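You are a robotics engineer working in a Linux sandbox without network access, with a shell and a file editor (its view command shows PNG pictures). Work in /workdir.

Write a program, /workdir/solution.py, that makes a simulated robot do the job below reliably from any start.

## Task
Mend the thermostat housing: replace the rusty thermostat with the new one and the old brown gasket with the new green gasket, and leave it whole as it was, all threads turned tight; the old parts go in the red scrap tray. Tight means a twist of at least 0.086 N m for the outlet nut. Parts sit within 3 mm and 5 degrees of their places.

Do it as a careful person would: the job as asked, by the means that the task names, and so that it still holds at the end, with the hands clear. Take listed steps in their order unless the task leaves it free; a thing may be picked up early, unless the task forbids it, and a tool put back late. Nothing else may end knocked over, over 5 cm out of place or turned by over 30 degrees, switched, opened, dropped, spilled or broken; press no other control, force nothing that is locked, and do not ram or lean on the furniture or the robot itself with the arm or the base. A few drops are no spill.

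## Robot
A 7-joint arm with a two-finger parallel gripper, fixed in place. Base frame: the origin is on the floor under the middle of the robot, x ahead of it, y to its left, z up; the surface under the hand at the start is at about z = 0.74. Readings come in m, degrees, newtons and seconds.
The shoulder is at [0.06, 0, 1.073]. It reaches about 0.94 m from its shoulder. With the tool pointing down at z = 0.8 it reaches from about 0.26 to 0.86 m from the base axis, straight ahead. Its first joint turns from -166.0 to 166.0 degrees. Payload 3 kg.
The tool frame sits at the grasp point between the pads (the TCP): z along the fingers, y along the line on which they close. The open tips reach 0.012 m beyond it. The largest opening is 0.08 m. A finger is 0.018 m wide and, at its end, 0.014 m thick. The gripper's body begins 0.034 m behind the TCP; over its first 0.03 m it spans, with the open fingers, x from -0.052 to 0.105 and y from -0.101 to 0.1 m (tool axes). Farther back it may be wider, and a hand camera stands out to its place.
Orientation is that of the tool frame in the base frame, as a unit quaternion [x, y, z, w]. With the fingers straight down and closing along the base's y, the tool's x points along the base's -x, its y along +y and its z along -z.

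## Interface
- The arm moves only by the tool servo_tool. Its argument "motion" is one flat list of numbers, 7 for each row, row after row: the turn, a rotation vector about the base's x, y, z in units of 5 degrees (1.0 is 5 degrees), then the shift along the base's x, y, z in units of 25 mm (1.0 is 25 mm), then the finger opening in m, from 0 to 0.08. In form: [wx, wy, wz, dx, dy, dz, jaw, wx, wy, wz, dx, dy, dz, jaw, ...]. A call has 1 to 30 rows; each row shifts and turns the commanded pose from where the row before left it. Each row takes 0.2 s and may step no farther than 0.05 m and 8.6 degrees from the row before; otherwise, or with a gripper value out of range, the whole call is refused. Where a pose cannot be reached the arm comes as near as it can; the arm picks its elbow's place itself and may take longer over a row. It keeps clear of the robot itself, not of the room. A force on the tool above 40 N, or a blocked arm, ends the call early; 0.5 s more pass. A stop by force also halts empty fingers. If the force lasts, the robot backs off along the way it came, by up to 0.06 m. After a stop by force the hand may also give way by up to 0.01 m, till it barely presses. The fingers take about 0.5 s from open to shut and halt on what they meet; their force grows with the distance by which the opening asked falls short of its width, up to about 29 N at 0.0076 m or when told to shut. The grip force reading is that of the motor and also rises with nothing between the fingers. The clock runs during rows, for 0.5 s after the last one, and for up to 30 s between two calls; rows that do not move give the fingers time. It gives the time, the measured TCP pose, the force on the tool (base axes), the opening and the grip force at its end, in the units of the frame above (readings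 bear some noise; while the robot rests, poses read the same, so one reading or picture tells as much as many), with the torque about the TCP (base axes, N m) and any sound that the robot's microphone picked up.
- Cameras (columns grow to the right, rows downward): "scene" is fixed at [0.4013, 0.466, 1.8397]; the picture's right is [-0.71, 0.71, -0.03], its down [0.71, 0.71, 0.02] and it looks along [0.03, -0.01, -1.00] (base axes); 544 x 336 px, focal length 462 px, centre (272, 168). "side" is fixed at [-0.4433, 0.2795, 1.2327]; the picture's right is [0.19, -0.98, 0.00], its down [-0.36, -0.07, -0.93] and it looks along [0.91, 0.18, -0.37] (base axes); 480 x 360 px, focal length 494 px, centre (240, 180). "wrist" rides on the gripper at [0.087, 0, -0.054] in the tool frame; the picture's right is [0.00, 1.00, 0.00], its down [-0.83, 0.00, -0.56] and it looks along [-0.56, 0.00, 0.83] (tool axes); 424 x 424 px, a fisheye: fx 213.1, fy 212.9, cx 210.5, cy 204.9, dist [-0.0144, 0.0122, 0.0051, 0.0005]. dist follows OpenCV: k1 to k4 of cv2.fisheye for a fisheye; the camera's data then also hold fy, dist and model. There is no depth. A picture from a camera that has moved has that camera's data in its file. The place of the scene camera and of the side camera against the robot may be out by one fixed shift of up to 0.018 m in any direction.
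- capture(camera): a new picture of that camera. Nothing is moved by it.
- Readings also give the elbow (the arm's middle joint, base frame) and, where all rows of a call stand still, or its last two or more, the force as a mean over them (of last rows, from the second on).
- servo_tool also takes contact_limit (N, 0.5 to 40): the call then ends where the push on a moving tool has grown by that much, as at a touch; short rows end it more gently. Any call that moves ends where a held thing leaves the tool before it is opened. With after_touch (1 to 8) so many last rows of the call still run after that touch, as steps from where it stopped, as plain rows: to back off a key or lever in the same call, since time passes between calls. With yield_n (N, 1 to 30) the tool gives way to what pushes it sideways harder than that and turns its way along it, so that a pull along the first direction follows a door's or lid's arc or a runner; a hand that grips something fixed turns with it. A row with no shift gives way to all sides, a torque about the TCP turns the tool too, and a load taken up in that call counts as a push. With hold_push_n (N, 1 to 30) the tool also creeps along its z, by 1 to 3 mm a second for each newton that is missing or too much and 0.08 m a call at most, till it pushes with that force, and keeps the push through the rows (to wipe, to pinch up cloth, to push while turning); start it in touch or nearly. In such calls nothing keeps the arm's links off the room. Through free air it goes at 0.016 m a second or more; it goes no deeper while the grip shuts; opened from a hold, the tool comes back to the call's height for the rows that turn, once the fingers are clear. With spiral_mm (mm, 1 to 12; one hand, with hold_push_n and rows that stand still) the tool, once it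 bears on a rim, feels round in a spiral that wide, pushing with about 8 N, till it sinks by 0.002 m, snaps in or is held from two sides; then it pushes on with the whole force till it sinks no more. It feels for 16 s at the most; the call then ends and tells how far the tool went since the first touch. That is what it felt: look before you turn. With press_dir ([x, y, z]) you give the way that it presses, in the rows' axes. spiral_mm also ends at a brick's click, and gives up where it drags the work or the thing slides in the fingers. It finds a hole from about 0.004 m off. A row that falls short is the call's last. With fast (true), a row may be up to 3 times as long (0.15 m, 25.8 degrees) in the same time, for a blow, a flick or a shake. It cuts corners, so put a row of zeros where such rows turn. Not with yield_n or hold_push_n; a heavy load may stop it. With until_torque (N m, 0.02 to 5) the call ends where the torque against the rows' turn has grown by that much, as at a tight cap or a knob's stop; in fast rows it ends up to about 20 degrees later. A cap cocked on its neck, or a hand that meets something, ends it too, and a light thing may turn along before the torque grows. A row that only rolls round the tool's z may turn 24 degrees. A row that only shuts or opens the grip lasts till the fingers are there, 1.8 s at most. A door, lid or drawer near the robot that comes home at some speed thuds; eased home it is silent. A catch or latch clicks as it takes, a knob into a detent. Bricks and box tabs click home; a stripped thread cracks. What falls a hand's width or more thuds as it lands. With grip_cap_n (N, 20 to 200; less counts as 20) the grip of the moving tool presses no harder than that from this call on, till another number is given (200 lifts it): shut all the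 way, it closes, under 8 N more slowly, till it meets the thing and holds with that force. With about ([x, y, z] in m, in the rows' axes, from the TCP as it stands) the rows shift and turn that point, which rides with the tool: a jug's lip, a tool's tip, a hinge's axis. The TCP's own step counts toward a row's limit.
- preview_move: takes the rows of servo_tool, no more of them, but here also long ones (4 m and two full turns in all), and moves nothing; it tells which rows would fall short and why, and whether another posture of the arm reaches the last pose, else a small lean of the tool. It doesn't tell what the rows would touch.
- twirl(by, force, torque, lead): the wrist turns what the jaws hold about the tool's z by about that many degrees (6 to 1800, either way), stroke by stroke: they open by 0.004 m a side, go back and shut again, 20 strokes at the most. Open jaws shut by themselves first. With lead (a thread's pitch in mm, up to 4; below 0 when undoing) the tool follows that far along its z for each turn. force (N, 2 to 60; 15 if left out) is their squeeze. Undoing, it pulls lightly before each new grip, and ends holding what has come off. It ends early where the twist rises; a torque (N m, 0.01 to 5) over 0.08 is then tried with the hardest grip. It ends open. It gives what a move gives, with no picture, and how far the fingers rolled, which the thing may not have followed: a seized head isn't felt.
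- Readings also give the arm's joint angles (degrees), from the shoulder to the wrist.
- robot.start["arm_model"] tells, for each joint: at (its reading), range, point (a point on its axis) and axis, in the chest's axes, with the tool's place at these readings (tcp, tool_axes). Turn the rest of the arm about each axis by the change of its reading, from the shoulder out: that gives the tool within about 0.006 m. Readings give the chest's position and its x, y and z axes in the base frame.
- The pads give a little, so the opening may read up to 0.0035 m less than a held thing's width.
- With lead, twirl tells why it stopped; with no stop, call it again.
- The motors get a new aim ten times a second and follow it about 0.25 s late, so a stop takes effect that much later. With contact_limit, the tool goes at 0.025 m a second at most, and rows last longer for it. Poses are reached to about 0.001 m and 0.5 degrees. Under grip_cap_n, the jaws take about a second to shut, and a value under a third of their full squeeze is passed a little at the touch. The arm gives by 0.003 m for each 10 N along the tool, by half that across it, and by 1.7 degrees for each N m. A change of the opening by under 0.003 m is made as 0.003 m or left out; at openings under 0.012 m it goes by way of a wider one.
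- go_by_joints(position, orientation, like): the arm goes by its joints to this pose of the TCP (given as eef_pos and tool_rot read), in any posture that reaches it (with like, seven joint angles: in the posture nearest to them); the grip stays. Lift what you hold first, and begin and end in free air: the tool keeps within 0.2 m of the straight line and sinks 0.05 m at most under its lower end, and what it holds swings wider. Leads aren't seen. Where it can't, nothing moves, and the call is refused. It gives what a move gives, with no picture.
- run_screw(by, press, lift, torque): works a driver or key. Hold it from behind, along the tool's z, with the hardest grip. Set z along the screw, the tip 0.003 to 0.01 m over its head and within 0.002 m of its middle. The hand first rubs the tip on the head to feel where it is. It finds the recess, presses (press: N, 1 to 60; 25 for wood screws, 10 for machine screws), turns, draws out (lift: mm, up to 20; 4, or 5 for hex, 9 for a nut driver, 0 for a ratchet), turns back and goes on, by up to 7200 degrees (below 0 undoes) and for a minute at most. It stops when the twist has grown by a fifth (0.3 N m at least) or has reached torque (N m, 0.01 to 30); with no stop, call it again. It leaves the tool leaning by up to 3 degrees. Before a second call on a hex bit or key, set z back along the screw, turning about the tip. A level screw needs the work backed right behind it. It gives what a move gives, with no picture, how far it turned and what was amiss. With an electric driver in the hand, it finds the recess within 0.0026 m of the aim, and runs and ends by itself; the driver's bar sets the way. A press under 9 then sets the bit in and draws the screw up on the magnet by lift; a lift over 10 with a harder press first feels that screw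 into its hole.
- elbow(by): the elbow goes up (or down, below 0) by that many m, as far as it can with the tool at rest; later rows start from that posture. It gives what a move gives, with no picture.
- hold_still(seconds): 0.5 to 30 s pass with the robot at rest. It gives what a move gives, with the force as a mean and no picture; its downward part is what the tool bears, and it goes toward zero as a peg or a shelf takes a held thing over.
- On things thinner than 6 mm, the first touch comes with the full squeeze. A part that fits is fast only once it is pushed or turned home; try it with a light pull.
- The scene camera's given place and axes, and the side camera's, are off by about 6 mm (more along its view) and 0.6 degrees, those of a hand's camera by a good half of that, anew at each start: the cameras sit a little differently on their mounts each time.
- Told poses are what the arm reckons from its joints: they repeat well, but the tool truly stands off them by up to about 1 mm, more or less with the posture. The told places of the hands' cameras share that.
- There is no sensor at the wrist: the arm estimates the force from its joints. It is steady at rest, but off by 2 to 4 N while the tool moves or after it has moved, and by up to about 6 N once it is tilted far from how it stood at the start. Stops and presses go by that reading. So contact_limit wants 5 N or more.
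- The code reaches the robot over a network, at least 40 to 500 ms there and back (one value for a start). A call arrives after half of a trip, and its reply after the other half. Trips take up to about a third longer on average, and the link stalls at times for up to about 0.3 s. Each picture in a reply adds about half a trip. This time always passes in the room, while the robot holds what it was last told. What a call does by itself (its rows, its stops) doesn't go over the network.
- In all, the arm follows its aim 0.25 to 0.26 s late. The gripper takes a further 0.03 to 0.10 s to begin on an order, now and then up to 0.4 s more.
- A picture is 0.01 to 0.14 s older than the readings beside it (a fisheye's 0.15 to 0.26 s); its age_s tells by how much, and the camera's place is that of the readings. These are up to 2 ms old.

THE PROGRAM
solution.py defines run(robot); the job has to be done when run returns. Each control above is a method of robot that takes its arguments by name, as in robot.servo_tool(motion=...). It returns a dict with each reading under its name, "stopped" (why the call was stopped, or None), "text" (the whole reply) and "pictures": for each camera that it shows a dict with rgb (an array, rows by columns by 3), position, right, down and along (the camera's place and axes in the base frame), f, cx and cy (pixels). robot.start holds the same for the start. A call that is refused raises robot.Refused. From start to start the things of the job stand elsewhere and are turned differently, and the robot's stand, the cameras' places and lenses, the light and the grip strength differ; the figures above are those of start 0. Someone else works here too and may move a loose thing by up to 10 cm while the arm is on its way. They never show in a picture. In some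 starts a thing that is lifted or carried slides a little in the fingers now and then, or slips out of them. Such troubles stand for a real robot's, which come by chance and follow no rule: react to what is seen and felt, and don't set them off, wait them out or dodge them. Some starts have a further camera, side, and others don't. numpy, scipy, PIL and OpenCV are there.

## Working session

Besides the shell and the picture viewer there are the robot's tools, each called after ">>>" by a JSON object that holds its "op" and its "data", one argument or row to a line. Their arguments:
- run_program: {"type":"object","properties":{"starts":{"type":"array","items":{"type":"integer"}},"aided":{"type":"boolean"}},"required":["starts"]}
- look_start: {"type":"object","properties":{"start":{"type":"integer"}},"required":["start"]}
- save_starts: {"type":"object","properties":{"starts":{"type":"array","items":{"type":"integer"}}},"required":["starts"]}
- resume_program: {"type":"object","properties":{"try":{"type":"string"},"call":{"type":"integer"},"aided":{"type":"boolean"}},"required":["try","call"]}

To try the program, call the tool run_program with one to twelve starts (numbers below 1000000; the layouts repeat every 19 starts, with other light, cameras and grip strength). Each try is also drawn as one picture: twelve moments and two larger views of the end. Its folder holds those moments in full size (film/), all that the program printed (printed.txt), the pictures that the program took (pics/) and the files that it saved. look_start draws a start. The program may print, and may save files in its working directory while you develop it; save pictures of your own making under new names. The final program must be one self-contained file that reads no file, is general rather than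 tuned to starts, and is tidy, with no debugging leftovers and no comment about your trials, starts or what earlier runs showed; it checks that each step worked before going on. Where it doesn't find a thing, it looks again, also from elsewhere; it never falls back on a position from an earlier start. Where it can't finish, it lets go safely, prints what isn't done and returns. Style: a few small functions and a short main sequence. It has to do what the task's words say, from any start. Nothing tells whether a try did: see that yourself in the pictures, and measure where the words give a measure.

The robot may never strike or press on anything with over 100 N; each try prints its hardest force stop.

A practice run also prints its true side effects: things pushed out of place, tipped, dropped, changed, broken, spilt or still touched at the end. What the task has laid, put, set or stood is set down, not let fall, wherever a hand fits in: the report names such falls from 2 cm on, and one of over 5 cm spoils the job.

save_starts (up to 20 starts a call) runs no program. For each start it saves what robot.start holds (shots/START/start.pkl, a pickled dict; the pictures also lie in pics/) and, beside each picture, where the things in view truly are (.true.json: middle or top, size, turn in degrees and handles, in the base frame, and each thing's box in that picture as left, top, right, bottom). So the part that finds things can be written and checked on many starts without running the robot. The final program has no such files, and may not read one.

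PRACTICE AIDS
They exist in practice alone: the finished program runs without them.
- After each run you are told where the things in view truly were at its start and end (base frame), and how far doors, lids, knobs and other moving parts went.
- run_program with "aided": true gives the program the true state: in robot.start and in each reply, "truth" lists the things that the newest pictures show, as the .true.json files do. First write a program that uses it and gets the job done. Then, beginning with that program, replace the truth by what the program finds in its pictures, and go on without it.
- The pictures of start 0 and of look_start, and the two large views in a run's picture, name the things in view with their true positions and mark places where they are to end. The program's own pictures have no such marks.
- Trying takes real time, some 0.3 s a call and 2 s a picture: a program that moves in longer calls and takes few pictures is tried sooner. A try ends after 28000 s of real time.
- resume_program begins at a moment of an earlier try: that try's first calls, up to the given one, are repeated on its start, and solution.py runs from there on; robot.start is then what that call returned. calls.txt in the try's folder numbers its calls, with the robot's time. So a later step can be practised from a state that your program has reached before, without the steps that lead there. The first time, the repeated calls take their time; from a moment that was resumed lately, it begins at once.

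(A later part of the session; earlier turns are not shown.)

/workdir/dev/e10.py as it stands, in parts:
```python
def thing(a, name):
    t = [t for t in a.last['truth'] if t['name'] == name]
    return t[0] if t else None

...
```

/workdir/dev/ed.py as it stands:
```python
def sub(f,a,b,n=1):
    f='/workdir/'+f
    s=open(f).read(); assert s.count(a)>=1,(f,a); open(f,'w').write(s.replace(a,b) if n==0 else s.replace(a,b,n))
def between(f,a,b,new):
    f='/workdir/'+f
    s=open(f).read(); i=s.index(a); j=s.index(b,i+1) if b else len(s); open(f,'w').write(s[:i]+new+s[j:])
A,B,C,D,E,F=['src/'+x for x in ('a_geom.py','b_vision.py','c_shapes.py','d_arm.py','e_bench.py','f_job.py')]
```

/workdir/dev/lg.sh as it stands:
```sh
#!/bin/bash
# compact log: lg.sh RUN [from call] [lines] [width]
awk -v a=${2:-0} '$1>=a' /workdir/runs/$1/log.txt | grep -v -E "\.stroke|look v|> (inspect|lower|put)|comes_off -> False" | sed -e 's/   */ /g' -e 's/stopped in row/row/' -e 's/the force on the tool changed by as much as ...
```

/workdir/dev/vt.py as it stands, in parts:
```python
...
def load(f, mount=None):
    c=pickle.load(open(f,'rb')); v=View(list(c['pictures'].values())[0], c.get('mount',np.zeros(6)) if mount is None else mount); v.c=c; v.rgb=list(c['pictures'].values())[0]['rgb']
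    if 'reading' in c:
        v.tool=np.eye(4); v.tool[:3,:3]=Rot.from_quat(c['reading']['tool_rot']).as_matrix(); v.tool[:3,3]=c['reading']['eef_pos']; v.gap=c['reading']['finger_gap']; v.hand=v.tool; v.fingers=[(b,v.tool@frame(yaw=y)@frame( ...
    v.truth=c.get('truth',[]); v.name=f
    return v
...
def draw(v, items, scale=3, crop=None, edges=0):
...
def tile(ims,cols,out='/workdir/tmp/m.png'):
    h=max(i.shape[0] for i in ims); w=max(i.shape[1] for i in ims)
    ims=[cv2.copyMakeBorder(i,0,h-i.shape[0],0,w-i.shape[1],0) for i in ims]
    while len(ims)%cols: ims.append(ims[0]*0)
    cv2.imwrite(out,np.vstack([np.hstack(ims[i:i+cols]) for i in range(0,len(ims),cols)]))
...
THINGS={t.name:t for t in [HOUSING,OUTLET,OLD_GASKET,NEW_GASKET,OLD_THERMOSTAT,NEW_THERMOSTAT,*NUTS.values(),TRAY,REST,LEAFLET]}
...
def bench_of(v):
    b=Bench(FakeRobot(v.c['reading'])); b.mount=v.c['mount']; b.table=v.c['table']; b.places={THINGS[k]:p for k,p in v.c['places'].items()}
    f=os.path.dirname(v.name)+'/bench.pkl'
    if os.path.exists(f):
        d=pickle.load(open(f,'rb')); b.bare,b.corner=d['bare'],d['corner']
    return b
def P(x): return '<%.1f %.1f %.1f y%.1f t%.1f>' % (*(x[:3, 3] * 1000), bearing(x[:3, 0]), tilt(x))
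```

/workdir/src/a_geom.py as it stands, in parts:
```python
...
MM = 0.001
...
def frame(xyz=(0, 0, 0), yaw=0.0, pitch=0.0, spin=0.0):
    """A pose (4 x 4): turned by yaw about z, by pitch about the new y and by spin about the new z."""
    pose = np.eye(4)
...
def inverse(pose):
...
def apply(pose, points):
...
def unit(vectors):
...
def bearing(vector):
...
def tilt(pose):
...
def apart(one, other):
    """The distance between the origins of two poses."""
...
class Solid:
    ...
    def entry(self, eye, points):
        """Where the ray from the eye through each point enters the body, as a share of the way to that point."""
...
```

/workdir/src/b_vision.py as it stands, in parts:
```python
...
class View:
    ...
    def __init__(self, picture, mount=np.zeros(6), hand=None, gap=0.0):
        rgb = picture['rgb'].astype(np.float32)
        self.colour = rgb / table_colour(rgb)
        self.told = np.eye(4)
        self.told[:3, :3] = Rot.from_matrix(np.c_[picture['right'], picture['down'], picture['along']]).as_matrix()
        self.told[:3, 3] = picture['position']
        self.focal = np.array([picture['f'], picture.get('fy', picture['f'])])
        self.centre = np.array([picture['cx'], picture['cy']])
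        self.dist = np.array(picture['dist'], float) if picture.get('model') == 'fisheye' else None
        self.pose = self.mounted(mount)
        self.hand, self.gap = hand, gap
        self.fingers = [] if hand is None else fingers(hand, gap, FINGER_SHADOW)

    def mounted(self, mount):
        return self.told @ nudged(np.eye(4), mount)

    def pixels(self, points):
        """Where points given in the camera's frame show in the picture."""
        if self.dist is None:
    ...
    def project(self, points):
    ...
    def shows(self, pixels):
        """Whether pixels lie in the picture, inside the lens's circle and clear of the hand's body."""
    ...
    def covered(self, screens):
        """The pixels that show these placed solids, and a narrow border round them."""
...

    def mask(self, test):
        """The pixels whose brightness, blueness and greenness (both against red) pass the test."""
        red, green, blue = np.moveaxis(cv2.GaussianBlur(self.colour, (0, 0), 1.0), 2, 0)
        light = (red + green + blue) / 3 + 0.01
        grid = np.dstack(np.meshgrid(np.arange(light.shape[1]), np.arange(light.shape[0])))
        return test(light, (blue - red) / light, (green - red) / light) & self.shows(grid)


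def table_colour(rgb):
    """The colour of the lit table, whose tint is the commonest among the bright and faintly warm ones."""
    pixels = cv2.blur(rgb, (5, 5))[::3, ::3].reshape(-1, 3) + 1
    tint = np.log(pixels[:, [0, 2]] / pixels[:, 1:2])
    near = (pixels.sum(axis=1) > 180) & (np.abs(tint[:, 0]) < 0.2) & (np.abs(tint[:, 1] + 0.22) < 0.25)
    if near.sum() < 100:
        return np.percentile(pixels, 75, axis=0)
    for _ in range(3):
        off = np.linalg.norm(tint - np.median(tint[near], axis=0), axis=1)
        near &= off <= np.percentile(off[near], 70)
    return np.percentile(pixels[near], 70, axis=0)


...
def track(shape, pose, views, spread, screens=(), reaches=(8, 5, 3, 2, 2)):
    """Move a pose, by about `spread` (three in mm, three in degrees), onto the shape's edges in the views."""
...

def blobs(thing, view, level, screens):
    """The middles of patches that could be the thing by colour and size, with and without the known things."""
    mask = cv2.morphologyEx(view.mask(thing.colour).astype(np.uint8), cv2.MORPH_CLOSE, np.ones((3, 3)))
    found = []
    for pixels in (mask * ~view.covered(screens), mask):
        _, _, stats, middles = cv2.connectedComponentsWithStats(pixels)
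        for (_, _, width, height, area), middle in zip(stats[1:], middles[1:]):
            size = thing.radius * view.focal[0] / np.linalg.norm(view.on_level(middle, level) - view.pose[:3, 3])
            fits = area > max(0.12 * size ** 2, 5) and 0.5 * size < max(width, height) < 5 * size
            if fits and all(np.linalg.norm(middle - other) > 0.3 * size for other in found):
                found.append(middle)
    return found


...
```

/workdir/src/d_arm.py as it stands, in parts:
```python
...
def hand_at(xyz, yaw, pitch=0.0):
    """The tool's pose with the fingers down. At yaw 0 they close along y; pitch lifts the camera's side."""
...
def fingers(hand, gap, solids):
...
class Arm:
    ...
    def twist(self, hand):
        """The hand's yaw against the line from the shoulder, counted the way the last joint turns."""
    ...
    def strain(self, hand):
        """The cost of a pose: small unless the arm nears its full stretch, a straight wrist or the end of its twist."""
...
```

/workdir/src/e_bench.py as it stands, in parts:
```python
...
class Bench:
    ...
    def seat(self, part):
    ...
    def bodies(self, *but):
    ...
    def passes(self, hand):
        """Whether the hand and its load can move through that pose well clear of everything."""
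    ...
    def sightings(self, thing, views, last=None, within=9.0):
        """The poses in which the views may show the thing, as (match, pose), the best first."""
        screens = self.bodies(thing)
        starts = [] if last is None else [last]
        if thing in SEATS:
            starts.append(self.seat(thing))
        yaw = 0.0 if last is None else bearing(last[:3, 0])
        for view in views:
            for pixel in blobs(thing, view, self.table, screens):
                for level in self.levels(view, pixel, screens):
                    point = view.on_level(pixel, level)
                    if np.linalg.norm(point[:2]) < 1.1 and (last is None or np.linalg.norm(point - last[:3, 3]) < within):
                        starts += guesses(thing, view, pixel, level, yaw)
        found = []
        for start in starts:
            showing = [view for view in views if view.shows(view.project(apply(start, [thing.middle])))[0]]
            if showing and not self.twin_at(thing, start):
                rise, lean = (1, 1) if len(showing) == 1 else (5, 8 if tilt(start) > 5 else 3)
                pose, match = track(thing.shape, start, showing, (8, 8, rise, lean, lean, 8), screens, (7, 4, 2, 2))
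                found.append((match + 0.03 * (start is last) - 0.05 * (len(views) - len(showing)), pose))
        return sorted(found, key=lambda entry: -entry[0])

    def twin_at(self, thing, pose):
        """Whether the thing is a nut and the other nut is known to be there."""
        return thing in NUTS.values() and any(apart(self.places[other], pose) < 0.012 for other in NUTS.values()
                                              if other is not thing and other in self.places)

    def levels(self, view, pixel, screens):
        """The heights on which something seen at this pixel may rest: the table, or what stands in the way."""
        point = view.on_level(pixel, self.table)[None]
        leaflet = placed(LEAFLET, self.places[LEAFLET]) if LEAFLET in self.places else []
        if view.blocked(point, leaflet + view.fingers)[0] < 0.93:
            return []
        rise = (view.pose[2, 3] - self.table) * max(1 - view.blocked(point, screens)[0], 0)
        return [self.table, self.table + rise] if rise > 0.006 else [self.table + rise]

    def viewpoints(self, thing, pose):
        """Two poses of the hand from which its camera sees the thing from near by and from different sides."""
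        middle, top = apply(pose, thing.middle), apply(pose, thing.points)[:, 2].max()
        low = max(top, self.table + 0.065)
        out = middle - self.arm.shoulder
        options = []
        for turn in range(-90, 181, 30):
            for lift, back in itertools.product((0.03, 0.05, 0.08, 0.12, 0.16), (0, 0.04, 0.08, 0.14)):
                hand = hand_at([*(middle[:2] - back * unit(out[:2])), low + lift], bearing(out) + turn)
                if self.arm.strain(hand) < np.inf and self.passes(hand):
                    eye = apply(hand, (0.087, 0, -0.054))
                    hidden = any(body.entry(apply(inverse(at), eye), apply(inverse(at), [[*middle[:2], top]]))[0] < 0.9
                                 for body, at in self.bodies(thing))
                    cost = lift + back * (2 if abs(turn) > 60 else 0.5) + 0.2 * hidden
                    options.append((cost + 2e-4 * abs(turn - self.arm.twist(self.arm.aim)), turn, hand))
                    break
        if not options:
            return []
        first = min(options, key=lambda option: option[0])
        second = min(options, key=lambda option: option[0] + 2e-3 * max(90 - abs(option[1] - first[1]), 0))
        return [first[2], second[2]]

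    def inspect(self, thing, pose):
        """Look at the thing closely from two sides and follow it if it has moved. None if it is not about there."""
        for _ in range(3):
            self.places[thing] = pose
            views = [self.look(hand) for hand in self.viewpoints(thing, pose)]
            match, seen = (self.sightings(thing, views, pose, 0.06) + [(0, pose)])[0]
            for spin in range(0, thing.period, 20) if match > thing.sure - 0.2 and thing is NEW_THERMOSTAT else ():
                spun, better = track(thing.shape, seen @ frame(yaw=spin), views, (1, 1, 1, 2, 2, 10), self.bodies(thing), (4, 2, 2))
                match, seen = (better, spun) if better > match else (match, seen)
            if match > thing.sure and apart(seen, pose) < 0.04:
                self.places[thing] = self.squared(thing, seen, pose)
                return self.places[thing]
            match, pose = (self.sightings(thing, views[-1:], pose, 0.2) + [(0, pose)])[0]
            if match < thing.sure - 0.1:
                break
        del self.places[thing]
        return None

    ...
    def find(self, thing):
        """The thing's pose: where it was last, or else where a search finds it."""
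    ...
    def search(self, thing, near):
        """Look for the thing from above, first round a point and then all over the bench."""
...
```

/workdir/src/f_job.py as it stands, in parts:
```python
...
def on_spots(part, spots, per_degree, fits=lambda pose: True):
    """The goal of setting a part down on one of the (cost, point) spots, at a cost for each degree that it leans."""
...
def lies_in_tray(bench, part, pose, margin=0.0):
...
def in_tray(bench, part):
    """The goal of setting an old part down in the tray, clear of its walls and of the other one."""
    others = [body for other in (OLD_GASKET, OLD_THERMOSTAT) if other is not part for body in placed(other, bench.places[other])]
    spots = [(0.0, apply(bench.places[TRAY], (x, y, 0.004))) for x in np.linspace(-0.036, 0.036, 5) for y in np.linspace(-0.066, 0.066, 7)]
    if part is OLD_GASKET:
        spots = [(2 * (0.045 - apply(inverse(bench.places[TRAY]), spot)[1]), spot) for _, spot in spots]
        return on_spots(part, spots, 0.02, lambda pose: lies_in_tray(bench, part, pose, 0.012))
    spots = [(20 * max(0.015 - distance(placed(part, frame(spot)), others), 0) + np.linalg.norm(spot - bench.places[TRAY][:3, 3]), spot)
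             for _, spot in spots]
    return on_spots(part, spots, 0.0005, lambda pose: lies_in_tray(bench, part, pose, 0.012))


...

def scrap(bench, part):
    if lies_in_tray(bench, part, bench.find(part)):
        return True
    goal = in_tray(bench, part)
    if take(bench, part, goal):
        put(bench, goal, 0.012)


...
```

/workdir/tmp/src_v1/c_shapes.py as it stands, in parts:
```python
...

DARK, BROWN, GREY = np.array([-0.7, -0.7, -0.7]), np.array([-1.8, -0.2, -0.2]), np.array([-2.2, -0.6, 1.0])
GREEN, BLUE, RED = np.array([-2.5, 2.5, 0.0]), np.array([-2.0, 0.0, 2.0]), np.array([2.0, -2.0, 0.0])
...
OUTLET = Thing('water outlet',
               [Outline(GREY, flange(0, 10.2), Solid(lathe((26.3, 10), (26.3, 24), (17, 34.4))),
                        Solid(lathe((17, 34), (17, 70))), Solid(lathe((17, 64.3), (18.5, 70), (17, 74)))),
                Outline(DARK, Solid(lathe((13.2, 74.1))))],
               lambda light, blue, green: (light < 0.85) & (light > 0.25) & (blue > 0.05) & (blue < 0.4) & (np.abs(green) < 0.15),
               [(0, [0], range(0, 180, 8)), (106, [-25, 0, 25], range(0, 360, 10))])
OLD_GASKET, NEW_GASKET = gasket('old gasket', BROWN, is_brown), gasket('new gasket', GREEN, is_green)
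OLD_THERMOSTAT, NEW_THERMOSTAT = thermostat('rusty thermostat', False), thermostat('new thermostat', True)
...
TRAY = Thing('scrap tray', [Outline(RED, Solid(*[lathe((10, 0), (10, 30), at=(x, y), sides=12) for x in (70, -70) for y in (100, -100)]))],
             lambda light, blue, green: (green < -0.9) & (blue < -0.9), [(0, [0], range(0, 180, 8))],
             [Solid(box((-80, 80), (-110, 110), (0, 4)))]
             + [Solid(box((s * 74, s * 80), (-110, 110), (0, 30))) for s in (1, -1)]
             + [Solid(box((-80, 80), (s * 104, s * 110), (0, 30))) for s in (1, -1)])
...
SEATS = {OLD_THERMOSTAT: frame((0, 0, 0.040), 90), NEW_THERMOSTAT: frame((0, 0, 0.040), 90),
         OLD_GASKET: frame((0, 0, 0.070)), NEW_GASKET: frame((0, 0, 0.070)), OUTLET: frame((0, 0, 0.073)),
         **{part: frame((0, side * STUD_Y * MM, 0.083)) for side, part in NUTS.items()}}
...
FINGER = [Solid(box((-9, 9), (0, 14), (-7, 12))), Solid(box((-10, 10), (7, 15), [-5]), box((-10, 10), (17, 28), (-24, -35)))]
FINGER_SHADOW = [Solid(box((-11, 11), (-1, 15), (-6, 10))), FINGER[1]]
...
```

```bash
cd /workdir && dev/lg.sh 014_start2 340 70 200
```

```text
 340 636.1 stop: row 6: touch aske [0.298, 0.7891, 0.7619] F [0.3, 0.8, 1.3] gap 0.0024
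 340 636.1 = lower -> 0.004298 (0.8s)
 342 638.7 > scrap old_gasket
 349 648.9 = sightings old_gasket [v29 v30] <271.8 838.3 743.8 y120.3 t0.9> 0.06 -> [[0.6678 <271.5 837.7 742.8 y120.5 t0.4>] [0.638 <271.5 837.7 742.8 y120.5 t0.4>] [0.638 <271.5 837.7 742.8 y120.5 t
 349 648.9 = inspect -> <271.4 837.7 742.8 y120.5 t0.0> (1.1s)
 349 648.9 = scrap -> True (1.1s)
 349 648.9 > scrap rusty_thermostat
 356 664.3 = sightings rusty_thermostat [v31 v32] <480.8 622.0 779.7 y135.0 t0.0> 0.06 -> [[0.7937 <481.2 620.8 780.6 y135.7 t2.2>] [0.7637 <481.2 620.8 780.6 y135.7 t2.2>] [0.3878 <474.0 632.6 812.4 
 356 664.3 = inspect -> <481.7 621.6 780.6 y135.7 t0.0> (1.9s)
 356 664.3 = plan_pick rusty_thermostat -> [0.2532 <481.7 621.6 830.6 y-44.3 t180.0> ] (1.5s)
 356 664.3 > pick rusty_thermostat <481.7 621.6 830.6 y-44.3 t180.0> 
 370 684.4 in_hand match 0.65 shift [-0.1 -0.2 -0.2] turn [0.1 0.1 0. ]
 374 694.5 in_hand match 0.69 shift [ 0.4 -0.3 2.1] turn [-0.3 1. 0.1]
 381 703.8 stop: row 7: touch aske [0.2052, 0.8376, 0.794] F [-0.8, -0.3, 2.9] gap 0.0114
 381 703.8 = lower -> 0.002354 (0.9s)
 383 706.3 > scrap rusty_thermostat
 390 715.3 = sightings rusty_thermostat [v35 v36] <205.5 858.9 746.4 y90.2 t22.9> 0.06 -> [[0.3882 <183.5 834.2 750.4 y124.4 t67.0>] [0.3452 <188.2 839.0 749.4 y92.6 t4.3>] [0.341 <186.5 833.9 752.9 y
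 390 715.3 = sightings rusty_thermostat [v36] <205.5 858.9 746.4 y90.2 t22.9> 0.2 -> [[0.5373 <188.4 830.3 752.7 y121.6 t60.9>] [0.4123 <273.6 807.1 755.3 y91.6 t60.8>] [0.3134 <263.5 809.1 745.0 y90.
 396 725.4 = sightings rusty_thermostat [v37 v38] <188.4 830.3 752.7 y121.6 t60.9> 0.06 -> [[0.7847 <198.2 856.5 753.0 y-99.9 t59.4>] [0.4664 <185.8 830.4 753.4 y121.5 t59.1>] [0.281 <182.6 844.7 742.
 396 725.4 = inspect -> <198.2 856.5 753.0 y-99.9 t59.4> (1.0s)
 396 725.4 = plan_pick rusty_thermostat -> None (0.0s)
 396 725.4 = plan_pick rusty_thermostat -> None (0.0s)
 396 725.4 ! scrap Stuck the rusty thermostat lies where the hand cannot take it
 397 727.9 end
```

```bash
cd /workdir && cat > tmp/t4.py <<'E'
exec(open('dev/vt.py').read())
vs=[load(f'runs/014_start2/v{i}.pkl') for i in (29,30,35,36,37,38)]
ims=[draw(v,[],scale=1.4) for v in vs]
tile(ims,3)
for t in vs[-1].truth: print({k:t[k] for k in t if k not in('box','handles')})
print(P(vs[-1].c['places']['scrap tray']))
E
python tmp/t4.py
```

```text
{'name': 'new thermostat', 'centre': [0.342, 0.596, 0.765], 'size': [0.054, 0.054, 0.051], 'yaw': -6.0, 'tilt': 0, 'foot_top_z': [0.74, 0.791]}
{'name': 'new green gasket', 'centre': [0.572, 0.244, 0.749], 'size': [0.128, 0.093, 0.018], 'yaw': -57.0, 'tilt': 0, 'foot_top_z': [0.74, 0.758]}
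{'name': 'water outlet', 'centre': [0.156, 0.636, 0.777], 'size': [0.128, 0.072, 0.074], 'yaw': 29.0, 'tilt': 0, 'foot_top_z': [0.74, 0.814]}
{'name': 'outlet nut', 'centre': [0.382, 0.468, 0.746], 'size': [0.017, 0.017, 0.012], 'yaw': -60.0, 'tilt': 0, 'foot_top_z': [0.74, 0.752]}
{'name': 'outlet nut', 'centre': [0.297, 0.466, 0.746], 'size': [0.017, 0.017, 0.012], 'yaw': 30.0, 'tilt': 0, 'foot_top_z': [0.74, 0.752]}
{'name': 'rusty thermostat', 'centre': [0.193, 0.836, 0.767], 'size': [0.054, 0.054, 0.051], 'yaw': -48.0, 'tilt': 60, 'foot_top_z': [0.721, 0.812]}
{'name': 'old brown gasket', 'centre': [0.277, 0.829, 0.753], 'size': [0.128, 0.093, 0.018], 'yaw': 30.0, 'tilt': 0, 'foot_top_z': [0.744, 0.762]}
{'name': 'red scrap tray inside', 'top': [0.276, 0.828, 0.744], 'size': [0.204, 0.144], 'yaw': -45.0}
{'name': 'red scrap tray', 'centre': [0.276, 0.828, 0.755], 'size': [0.22, 0.16, 0.03], 'yaw': -45.0, 'tilt': 0, 'foot_top_z': [0.74, 0.77]}
<277.0 828.6 734.6 y45.6 t3.0>
```

View /workdir/tmp/m.png

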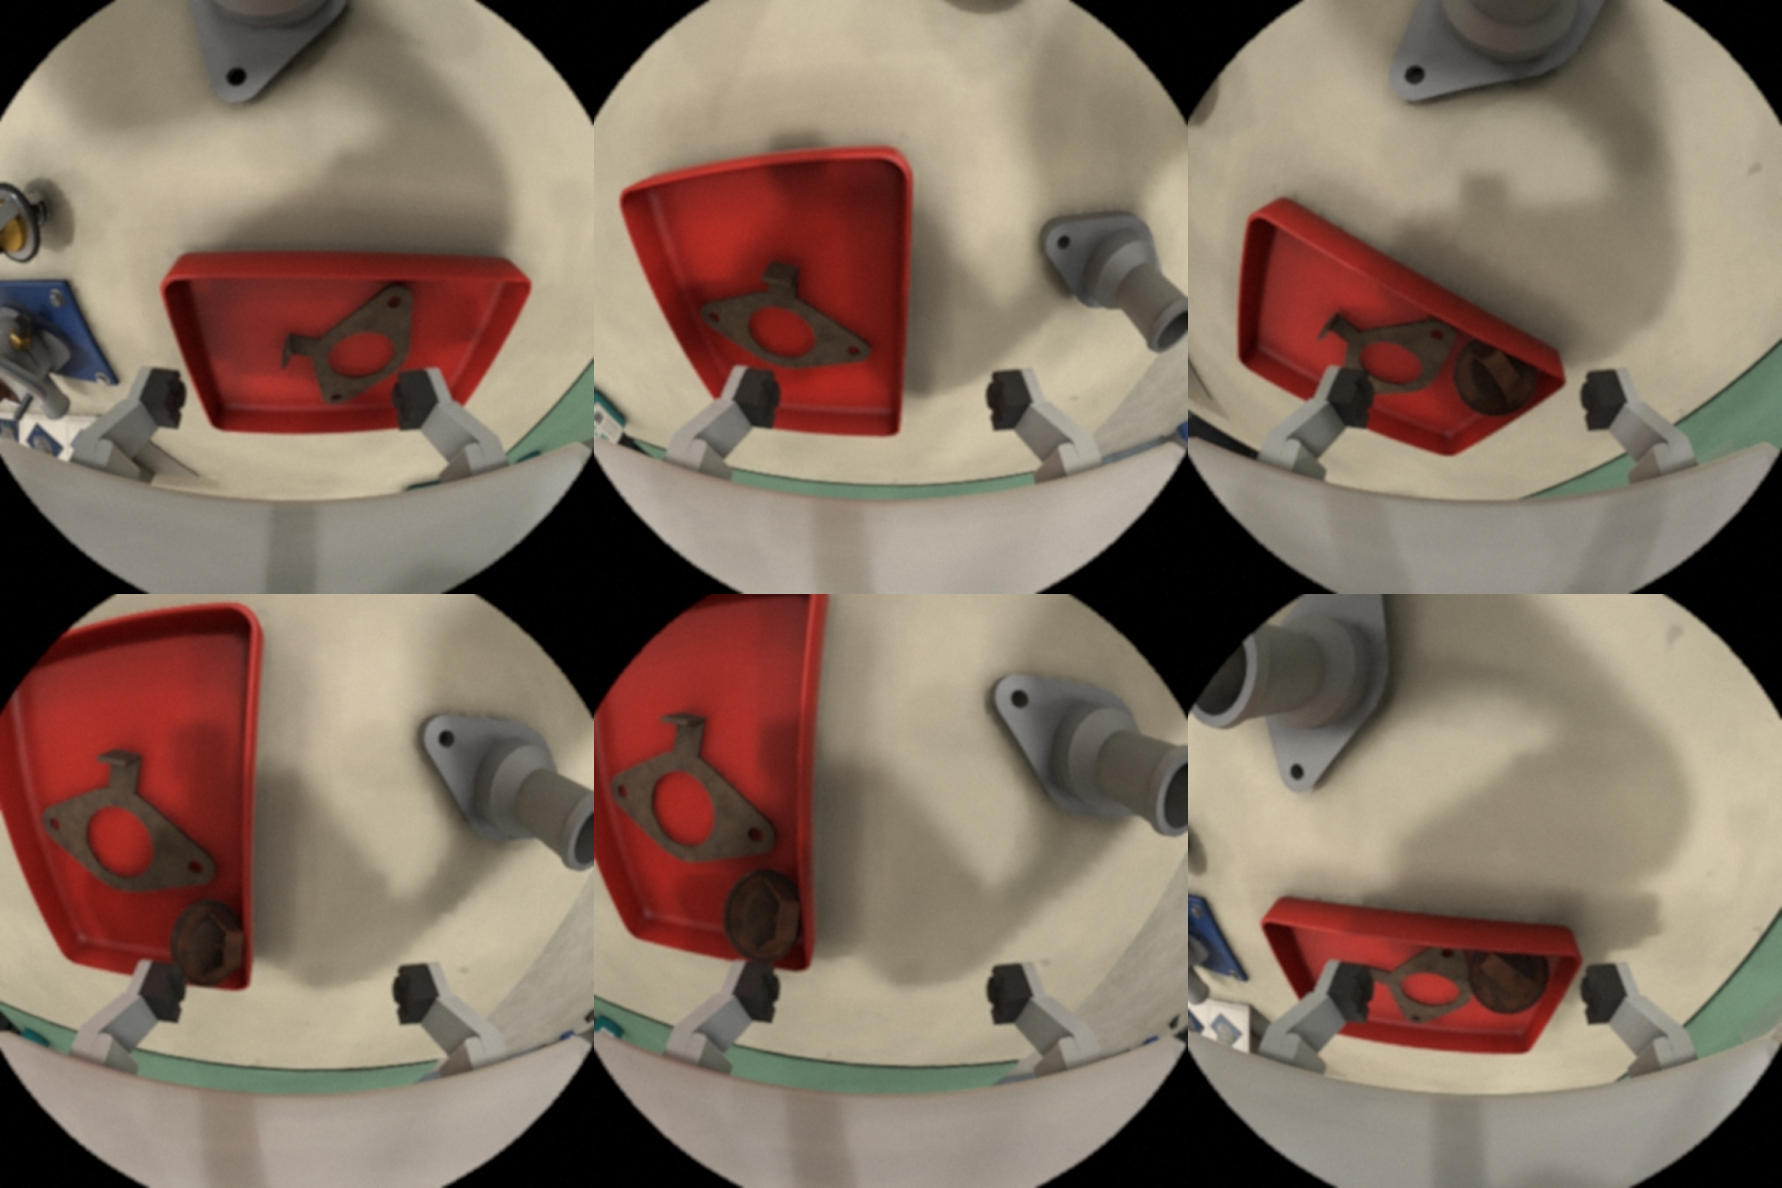

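```bash
cd /workdir && dev/lg.sh 014_start18 385 14 220; dev/lg.sh 014_start0 380 40 220 | grep -A12 "scrap rusty" | tail -22; cat tmp/t3.py
```

```text
 386 649.8 = lower -> -0.001431 (1.0s)
 388 652.1 > scrap rusty_thermostat
 395 661.0 = sightings rusty_thermostat [v36 v37] <595.5 217.4 743.4 y60.4 t0.6> 0.06 -> [[0.465 <596.9 219.5 742.1 y60.8 t2.5>] [0.4355 <596.8 219.6 742.2 y60.6 t2.5>] [0.2744 <624.7 227.7 749.9 y-168.0 t57.8>] [0.1349 
 395 661.0 = sightings rusty_thermostat [v37] <595.5 217.4 743.4 y60.4 t0.6> 0.2 -> [[0.4848 <596.1 218.5 742.5 y62.0 t0.4>]] (0.0s)
 401 668.9 = sightings rusty_thermostat [v38 v39] <596.1 218.5 742.5 y62.0 t0.4> 0.06 -> [[0.4383 <596.3 220.4 743.0 y61.7 t3.9>] [0.4146 <596.5 219.2 742.3 y62.5 t2.1>] [0.1982 <603.6 216.5 752.6 y64.2 t58.2>] [0.1334 <
 401 668.9 = sightings rusty_thermostat [v39] <596.1 218.5 742.5 y62.0 t0.4> 0.2 -> [[0.4338 <595.6 218.1 742.8 y63.2 t0.5>] [0.4084 <594.9 217.8 743.7 y62.1 t0.3>] [0.3315 <603.3 214.9 753.5 y69.2 t61.1>] [0.2531 <543.4
 401 668.9 > search rusty_thermostat [0.5955 0.2174 0.7434]
 407 678.7 = sightings rusty_thermostat [v40 v41] -> [[0.4374 <580.8 5.9 789.3 y-44.3 t60.9>] [0.4297 <601.4 229.0 778.2 y-139.1 t54.0>] [0.3966 <617.9 -28.7 739.2 y0.9 t0.0>] [0.2775 <587.6 6.9 780.2 y0.4 t0.9>] ..8] (0
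 413 690.0 = sightings rusty_thermostat [v42 v43] <580.8 5.9 789.3 y-44.3 t60.9> 0.06 -> [[0.5234 <627.3 -49.7 779.8 y90.1 t3.3>] [0.378 <575.7 -1.9 787.6 y-42.2 t58.2>] [0.3181 <554.2 -16.6 795.1 y-14.2 t58.3>] [0.2607 
 413 690.0 = sightings rusty_thermostat [v43] <580.8 5.9 789.3 y-44.3 t60.9> 0.2 -> [[0.5389 <600.3 100.8 749.1 y92.1 t61.2>] [0.5148 <595.8 96.2 762.3 y93.8 t61.0>] [0.4486 <627.9 -50.1 779.1 y89.4 t0.2>] [0.4179 <555.4
 419 699.6 = sightings rusty_thermostat [v44 v45] <600.3 100.8 749.1 y92.1 t61.2> 0.06 -> [[0.1959 <599.7 99.5 745.3 y91.4 t60.7>] [0.1024 <628.0 -46.3 778.9 y89.4 t0.1>]] (0.1s)
 419 699.6 = sightings rusty_thermostat [v45] <600.3 100.8 749.1 y92.1 t61.2> 0.2 -> [[0.3478 <608.0 221.7 753.1 y48.2 t61.0>] [0.3165 <597.9 98.0 749.1 y94.1 t61.1>] [0.2973 <619.9 232.9 743.1 y91.8 t0.1>] [0.25 <622.3 
 425 708.3 = sightings rusty_thermostat [v46 v47] <601.4 229.0 778.2 y-139.1 t54.0> 0.06 -> [[0.6336 <596.2 217.8 742.5 y-141.6 t1.7>] [0.6333 <596.2 217.8 742.5 y-141.2 t1.8>] [0.5642 <615.2 205.6 758.3 y141.8 t68.4>] [
 425 708.3 = inspect -> <595.4 218.1 742.5 y-141.6 t0.0> (0.5s)
exec(open('dev/vt.py').read())
import time
v=load('runs/012_start9/v8.pkl'); b=bench_of(v)
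wide=[load(f'runs/012_start9/v{i}.pkl',b.mount) for i in (1,2,3)]
t=time.time(); print([(round(m,2),P(p)) for m,p in b.sightings(NEW_THERMOSTAT,wide)[:4]],time.time()-t)
for side in (1,-1):
    print(side,[(turn,round(1000*b.room(nut_hand(b,side,turn,0),0.024,NUTS[side]),1), round(1000*distance([(s,nut_hand(b,side,turn,0)) for s in HAND],b.bodies()),1)) for turn in (-45,-30,0,30,45)])
for s in (0,18):
    v=load(f'runs/012_start{s}/v11.pkl'); b=bench_of(v); print('start',s)
    def show(tag,part,goal):
        t=time.time(); p=plan_pick(b,part,goal)
        if p is None: print(' ',tag,'NONE',round(time.time()-t,1)); return
        grip=inverse(p[1])@b.places[part]; q=plan_put(b,part,p[2],grip,goal)
        print(' ',tag,'cost %.2f'%p[0],'pick',P(p[1]),'tw %.0f'%b.arm.twist(p[1]),'w',p[2].width,'put',P(q[1]),'tw %.0f'%b.arm.twist(q[1]),'part in H',P(inverse(b.housing)@q[1]@grip),round(time.time()-t,1)); b.places[part]=q[1]@grip
    for side in (1,-1):
        nut=NUTS[side]; grip=inverse(nut_hand(b,side,30,0))@b.seat(nut)@frame(yaw=120); q=plan_put(b,nut,FLATS,grip,aside(b,nut)); b.places[nut]=q[1]@grip
        print('  nut',round(q[0],2),P(q[1]),P(inverse(b.housing)@b.places[nut]))
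    show('outlet',OUTLET,aside(b,OUTLET)); show('og',OLD_GASKET,in_tray(b,OLD_GASKET)); show('ot',OLD_THERMOSTAT,in_tray(b,OLD_THERMOSTAT))
    for part in (NEW_THERMOSTAT,NEW_GASKET,OUTLET): show(part.name,part,on_seat(b,part))
    for side in (1,-1): show('nut',NUTS[side],on_stud(b,side))
```

```bash
cd /workdir && cat > tmp/t4.py <<'E'
exec(open('dev/vt.py').read())
vs=[load(f'runs/014_start18/v{i}.pkl') for i in (36,37)]+[load(f'runs/014_start5/v{i}.pkl') for i in (41,42)]+[load(f'runs/014_start5/v{i}.pkl') for i in (18,25)]
ims=[]
for v,t in zip(vs,[OLD_THERMOSTAT]*2+[NEW_THERMOSTAT]*2+[OUTLET,OLD_GASKET]):
    b=bench_of(v); p=b.places[t]
    p,m=track(t.shape,p,[v],(8,8,1,1,1,8),b.bodies(t),(7,4,2,2)); print(t.name,m,P(p))
    ims.append(draw(v,[(t.shape,p,b.bodies(t))],scale=3.5,crop=160,edges=2))
tile(ims,3)
E
python tmp/t4.py
```

```text
rusty thermostat 0.39241273897255674 <595.0 217.7 744.0 y60.9 t0.7>
rusty thermostat 0.4548132062939638 <596.1 218.5 742.5 y62.0 t0.4>
new thermostat 0.5650299886108135 <409.9 551.5 780.5 y135.2 t0.9>
new thermostat 0.3693328955328798 <410.5 548.7 779.5 y130.0 t0.4>
water outlet 0.6154316123817737 <410.0 550.5 813.2 y44.8 t0.3>
old gasket 0.5342025470015133 <409.7 549.3 810.3 y45.1 t0.7>
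```

View /workdir/tmp/m.png

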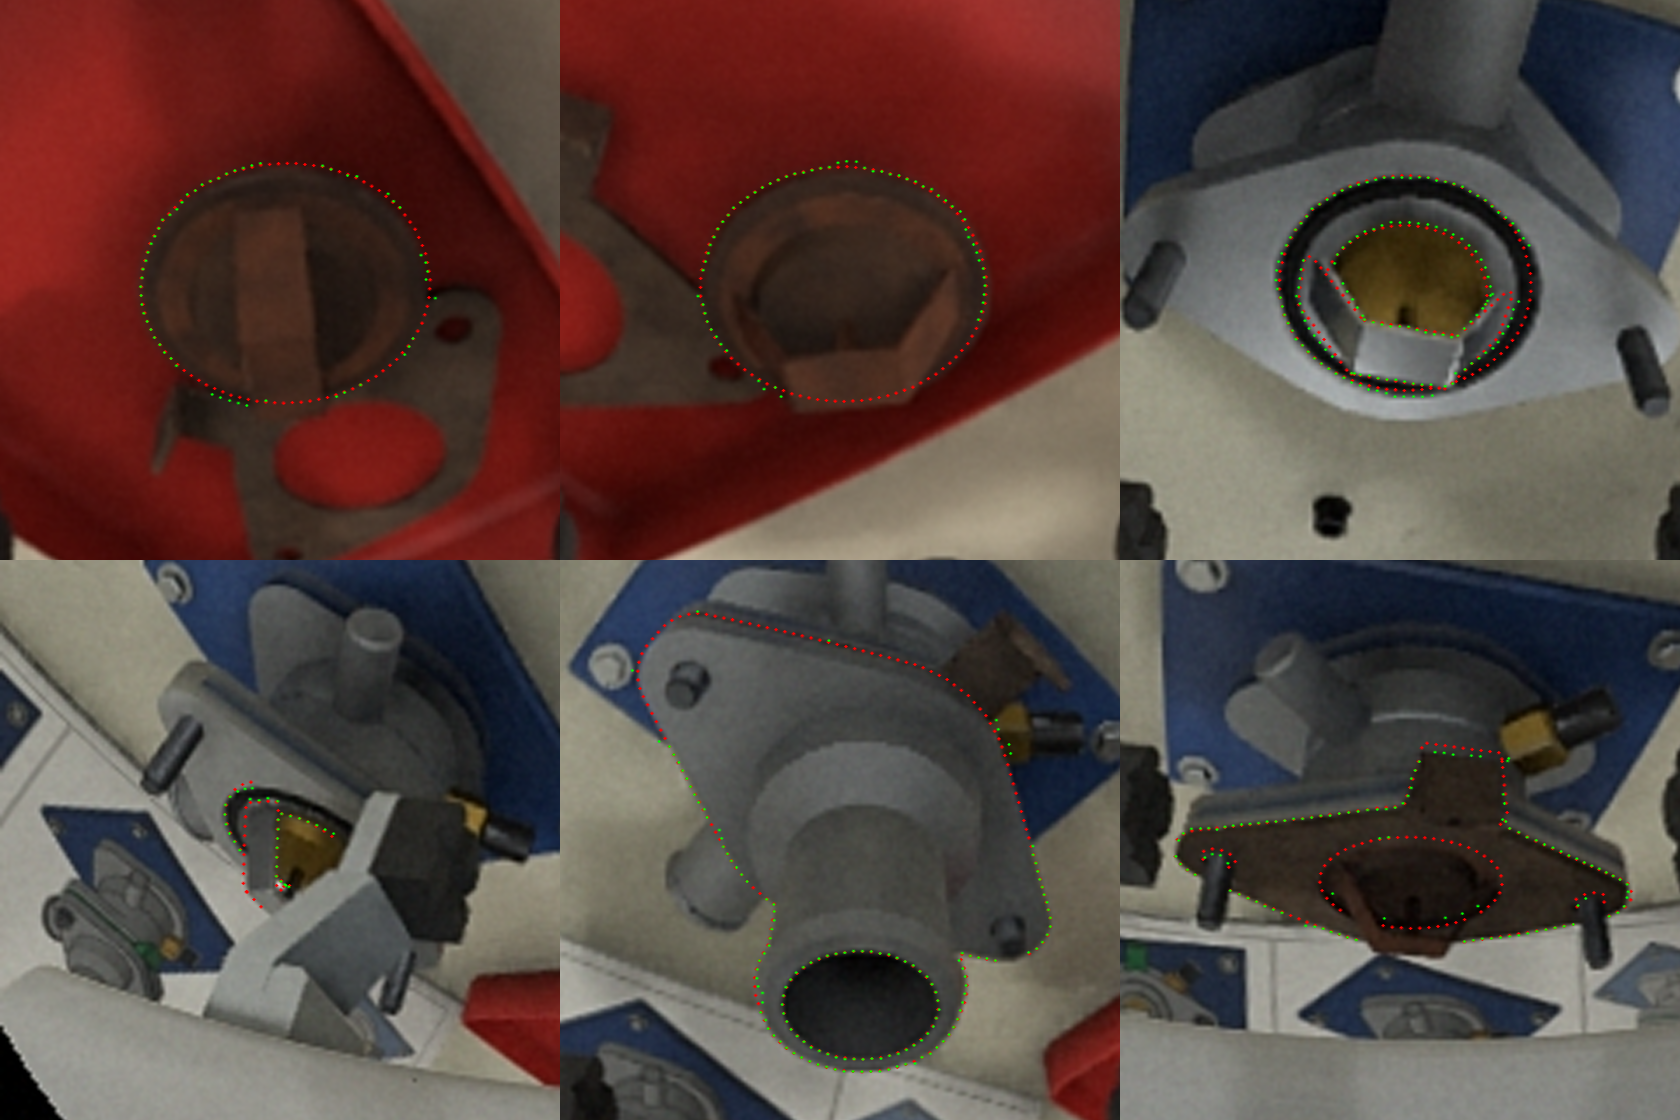

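```bash
cd /workdir && cp -r src tmp/src_v2 && cat > tmp/t5.py <<'E'
exec(open('dev/vt.py').read())
def setshade(s):
    OLD_THERMOSTAT.shape[0].shade=np.array(s)
    OLD_GASKET.shape[0].shade=np.array(s)
    for o in OLD_GASKET.shape[1:]: o.shade=-np.array(s)
def fill(t,p,v,scr):
    area=v.covered([(s,p) for s in t.bulk])&~v.covered(v.fingers)
    return (v.mask(t.colour)&area).sum()/max(area.sum(),1)
cases=[('014_start18',(36,37),OLD_THERMOSTAT,None),('014_start18',(38,39),OLD_THERMOSTAT,None),('014_start18',(42,43),OLD_THERMOSTAT,'seat'),('014_start5',(31,32),OLD_THERMOSTAT,'seat'),('014_start2',(31,32),OLD_THERMOSTAT,'seat'),('014_start5',(35,36),OLD_THERMOSTAT,None),
('014_start5',(37,38),OLD_THERMOSTAT,NEW_THERMOSTAT),('014_start5',(25,26),OLD_GASKET,'seat'),('014_start5',(31,32),OLD_GASKET,'seat'),('014_start5',(29,30),OLD_GASKET,None),('014_start2',(29,30),OLD_GASKET,None)]
for r,ns,t,w in cases:
    vs=[load(f'runs/{r}/v{i}.pkl') for i in ns]; b=bench_of(vs[0])
    p=b.seat(t) if w=='seat' else b.places[w or t]
    out=[]
    for s in ([-1.8,-.2,-.2],[-2.6,1.2,-.6],[-2.4,1.6,-1.0],[-2.0,1.6,-1.4]):
        setshade(s); q,m=track(t.shape,p,vs,(8,8,5,3,3,8),b.bodies(t,w),(7,4,2,2)); out.append('%.2f'%m)
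    print(r,ns,t.name,getattr(w,'name',w),out,'fill',[round(fill(t,q,v,0),2) for v in vs])
E
python tmp/t5.py
```

```text
014_start18 (36, 37) rusty thermostat None ['0.44', '0.58', '0.56', '0.49'] fill [np.float64(0.88), np.float64(0.87)]
014_start18 (38, 39) rusty thermostat None ['0.41', '0.56', '0.55', '0.48'] fill [np.float64(0.86), np.float64(0.89)]
014_start18 (42, 43) rusty thermostat seat ['0.52', '0.52', '0.52', '0.52'] fill [np.float64(0.0), np.float64(0.0)]
014_start5 (31, 32) rusty thermostat seat ['0.73', '0.74', '0.74', '0.74'] fill [np.float64(0.8), np.float64(0.39)]
014_start2 (31, 32) rusty thermostat seat ['0.76', '0.76', '0.76', '0.76'] fill [np.float64(0.79), np.float64(0.48)]
014_start5 (35, 36) rusty thermostat None ['0.76', '0.86', '0.86', '0.83'] fill [np.float64(0.82), np.float64(0.8)]
014_start5 (37, 38) rusty thermostat new thermostat ['0.91', '0.91', '0.91', '0.91'] fill [np.float64(0.29), np.float64(0.14)]
014_start5 (25, 26) old gasket seat ['0.53', '0.53', '0.53', '0.54'] fill [np.float64(0.75), np.float64(0.69)]
014_start5 (31, 32) old gasket seat ['0.31', '0.31', '0.29', '0.29'] fill [np.float64(0.29), np.float64(0.3)]
014_start5 (29, 30) old gasket None ['0.61', '0.73', '0.73', '0.69'] fill [np.float64(0.57), np.float64(0.6)]
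014_start2 (29, 30) old gasket None ['0.64', '0.72', '0.72', '0.70'] fill [np.float64(0.59), np.float64(0.57)]
```

```bash
cd /workdir && cat > tmp/t6.py <<'E'
exec(open('dev/vt.py').read())
import re,collections
def fill(t,p,v,scr):
    area=v.covered([(s,p) for s in t.bulk])&~v.covered(v.fingers)&v.mask(lambda l,b,g:l>0)
    return (v.mask(t.colour)&area).sum()/max(area.sum(),1)
res=collections.defaultdict(list)
for r in ['014_start0','014_start2','014_start5','014_start18','012_start9','012_start17']:
    L=open(f'runs/{r}/log.txt').read().split('\n')
    for a,c in zip(L,L[1:]):
        m=re.search(r'sightings (\S+) \[v(\d+) v(\d+)\]',a); q=re.search(r'= inspect .*-> <(\S+) (\S+) (\S+) y(\S+) t(\S+)>',c)
        if m and q and float(q[5])<1:
            t=THINGS[m[1].replace('_',' ')]; p=frame(np.array([float(q[i]) for i in (1,2,3)])*MM,float(q[4]))
            vs=[load(f'runs/{r}/v{i}.pkl') for i in m.groups()[1:]]
            res[t.name].append('%.2f'%max(fill(t,p,v,0) for v in vs))
for k,v in res.items(): print(k,*sorted(v))
E
python tmp/t6.py
```

```text
(no output)
```

```bash
cd /workdir && sed -i "s/r'sightings (\\\\S+) \\\\\[v/r'sightings +(\\\\S+) +\\\\[v/; s/= inspect .\*-> </= inspect .*-> +</" tmp/t6.py && grep re.search tmp/t6.py && grep -m2 -A1 "sightings  left" runs/014_start0/log.txt | cut -c1-150; python tmp/t6.py
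```

```text
        m=re.search(r'sightings +(\S+) +\[v(\d+) v(\d+)\]',a); q=re.search(r'= inspect .*-> +<(\S+) (\S+) (\S+) y(\S+) t(\S+)>',c)
  32   71.4     = sightings  left_nut [v8 v9] <444.3 517.3 824.3 y45.0 t0.0> 0.06 -> [[0.9379 <444.3 517.1 824.4 y43.6 t0.2>] [0.9079 <444.3 517.1 824
  32   71.4    = inspect  -> <444.3 517.1 824.4 y43.6 t0.0> (2.8s)
--
 145  260.1     = sightings  left_nut [v11 v12] <453.2 282.5 741.8 y60.4 t0.2> 0.06 -> [[0.9688 <453.3 282.5 741.1 y60.3 t0.3>] [0.9389 <453.3 282.5 7
 145  260.1    = inspect  -> <453.3 282.5 741.3 y60.3 t0.0> (0.5s)
left nut 0.50 0.51 0.52 0.52 0.52 0.53 0.53 0.55 0.55 0.56 0.57 0.67 0.70 0.73
right nut 0.49 0.51 0.52 0.52 0.52 0.53 0.54 0.59 0.60 0.60 0.63 0.64 0.64 0.66
water outlet 0.69 0.70 0.70 0.73 0.74 0.76 0.76 0.78 0.81 0.81 0.81 0.81 0.82 0.85
old gasket 0.59 0.60 0.61 0.62 0.76 0.77 0.77 0.77
rusty thermostat 0.49 0.51 0.81 0.82 0.83 0.84 0.88
new thermostat 0.77 0.78 0.82 0.83 0.98 0.98 0.98
new gasket 0.52 0.54 0.55 0.56 0.57 0.57 0.57 0.57
```

```bash
cd /workdir && cat > tmp/e1.py <<'E'
exec(open('dev/ed.py').read())
sub(C,"np.array([-1.8, -0.2, -0.2])","np.array([-2.6, 1.2, -0.6])")
sub(B,'''def blobs(thing, view, level, screens):
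    """The middles of patches that could be the thing by colour and size, with and without the known things."""
    mask = cv2.morphologyEx(view.mask(thing.colour).astype(np.uint8), cv2.MORPH_CLOSE, np.ones((3, 3)))
''','''def colour_share(thing, pose, view):
    """How much of what the view would show of the thing in that pose has the thing's colour."""
    area = view.covered([(solid, pose) for solid in thing.bulk]) & view.open
    return (view.mask(thing.colour) & area).sum() / (area.sum() + 20)


def blobs(thing, view, level, screens):
    """The middles of patches that could be the thing by colour and size, with and without the known things."""
    mask = cv2.morphologyEx(view.mask(thing.colour).astype(np.uint8), cv2.MORPH_CLOSE, np.ones((3, 3)))
''')
between(B,"    def mask(self, test):","def table_colour",'''    def mask(self, test):
        """The pixels whose brightness, blueness and greenness (both against red) pass the test."""
        return test(*self.tones) & self.open


''')
sub(B,'''        self.fingers = [] if hand is None else fingers(hand, gap, FINGER_SHADOW)
''','''        self.fingers = [] if hand is None else fingers(hand, gap, FINGER_SHADOW)
        red, green, blue = np.moveaxis(cv2.GaussianBlur(self.colour, (0, 0), 1.0), 2, 0)
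        light = (red + green + blue) / 3 + 0.01
        self.tones = light, (blue - red) / light, (green - red) / light
        grid = np.dstack(np.meshgrid(np.arange(light.shape[1]), np.arange(light.shape[0])))
        self.open = self.shows(grid) & ~self.covered(self.fingers)
''')
between(E,"        found = []\n        for start in starts:","    def levels(",'''        found = []
        for start in starts:
            showing = [view for view in views if view.shows(view.project(apply(start, [thing.middle])))[0]]
            if not showing:
                continue
            rise, lean = (0, 0) if thing not in SEATS else (1, 1) if len(showing) == 1 else (5, 8 if tilt(start) > 5 else 3)
            pose, match = track(thing.shape, start, showing, (8, 8, rise, lean, lean, 8), screens, (7, 4, 2, 2))
            match *= min(max(colour_share(thing, pose, view) for view in showing) / 0.3, 1)
            if last is not None and apart(pose, last) < 0.004:
                match += 0.15 if start is last else 0.12
            if not self.twin_at(thing, pose):
                found.append((match - 0.05 * (len(views) - len(showing)), pose))
        return sorted(found, key=lambda entry: -entry[0])

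    def twin_at(self, thing, pose):
        """Whether another thing of the same build is known to be there."""
        return any(np.linalg.norm(apply(at, other.middle) - apply(pose, thing.middle)) < 0.012
                   for other, at in self.places.items() if other is not thing and abs(other.radius - thing.radius) < MM)

''')
between(E,"        for turn in range(-90, 181, 30):\n            for lift, back","        if not options:",'''        for turn in range(-90, 181, 30):
            offsets = itertools.product((0.03, 0.05, 0.08, 0.12, 0.16), (0, 0.04, 0.08, 0.14))
            for cost, lift, back in sorted((z + x * (2.5 if abs(turn) > 30 else 0.6), z, x) for z, x in offsets):
                hand = hand_at([*(middle[:2] - back * unit(out[:2])), low + lift], bearing(out) + turn)
                if self.arm.strain(hand) < np.inf and self.passes(hand):
                    eye = apply(hand, (0.087, 0, -0.054))
                    hidden = any(body.entry(apply(inverse(at), eye), apply(inverse(at), [[*middle[:2], top]]))[0] < 0.9
                                 for body, at in self.bodies(thing) + fingers(hand, self.arm.jaw, FINGER))
                    options.append((cost + 0.2 * hidden + 2e-4 * abs(turn - self.arm.twist(self.arm.aim)), turn, hand))
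                    break
''')
sub(E,'''            for spin in range(0, thing.period, 20) if match > thing.sure - 0.2 and thing is NEW_THERMOSTAT else ():
                spun, better = track(thing.shape, seen @ frame(yaw=spin), views, (1, 1, 1, 2, 2, 10), self.bodies(thing), (4, 2, 2))
                match, seen = (better, spun) if better > match else (match, seen)
''','''            if thing is NEW_THERMOSTAT and match > thing.sure - 0.2:
                spins = [track(thing.shape, seen @ frame(yaw=spin), views, (1, 1, 1, 2, 2, 10), self.bodies(thing), (4, 2, 2))
                         for spin in range(0, thing.period, 20)]
                seen, better = max(spins, key=lambda spun: spun[1])
                match = max(match, better)
''')
sub(F,"return on_spots(part, spots, 0.0005, lambda","return on_spots(part, spots, 0.01, lambda")
sub(F,'''def scrap(bench, part):
    if lies_in_tray(bench, part, bench.find(part)):
        return True
''','''def scrap(bench, part):
    bench.find(TRAY)
    if lies_in_tray(bench, part, bench.find(part), -0.013):
        return True
''')
E
python tmp/e1.py && grep -n "is_table\|\.mask(" src/*.py
```

```text
src/b_vision.py:192:    return (view.mask(thing.colour) & area).sum() / (area.sum() + 20)
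src/b_vision.py:197:    mask = cv2.morphologyEx(view.mask(thing.colour).astype(np.uint8), cv2.MORPH_CLOSE, np.ones((3, 3)))
src/c_shapes.py:80:def is_table(light, blue, green):
src/e_bench.py:138:            bare[shown] |= view.mask(is_table)[tuple(np.rint(pixels[shown]).astype(int).T[::-1])]
```

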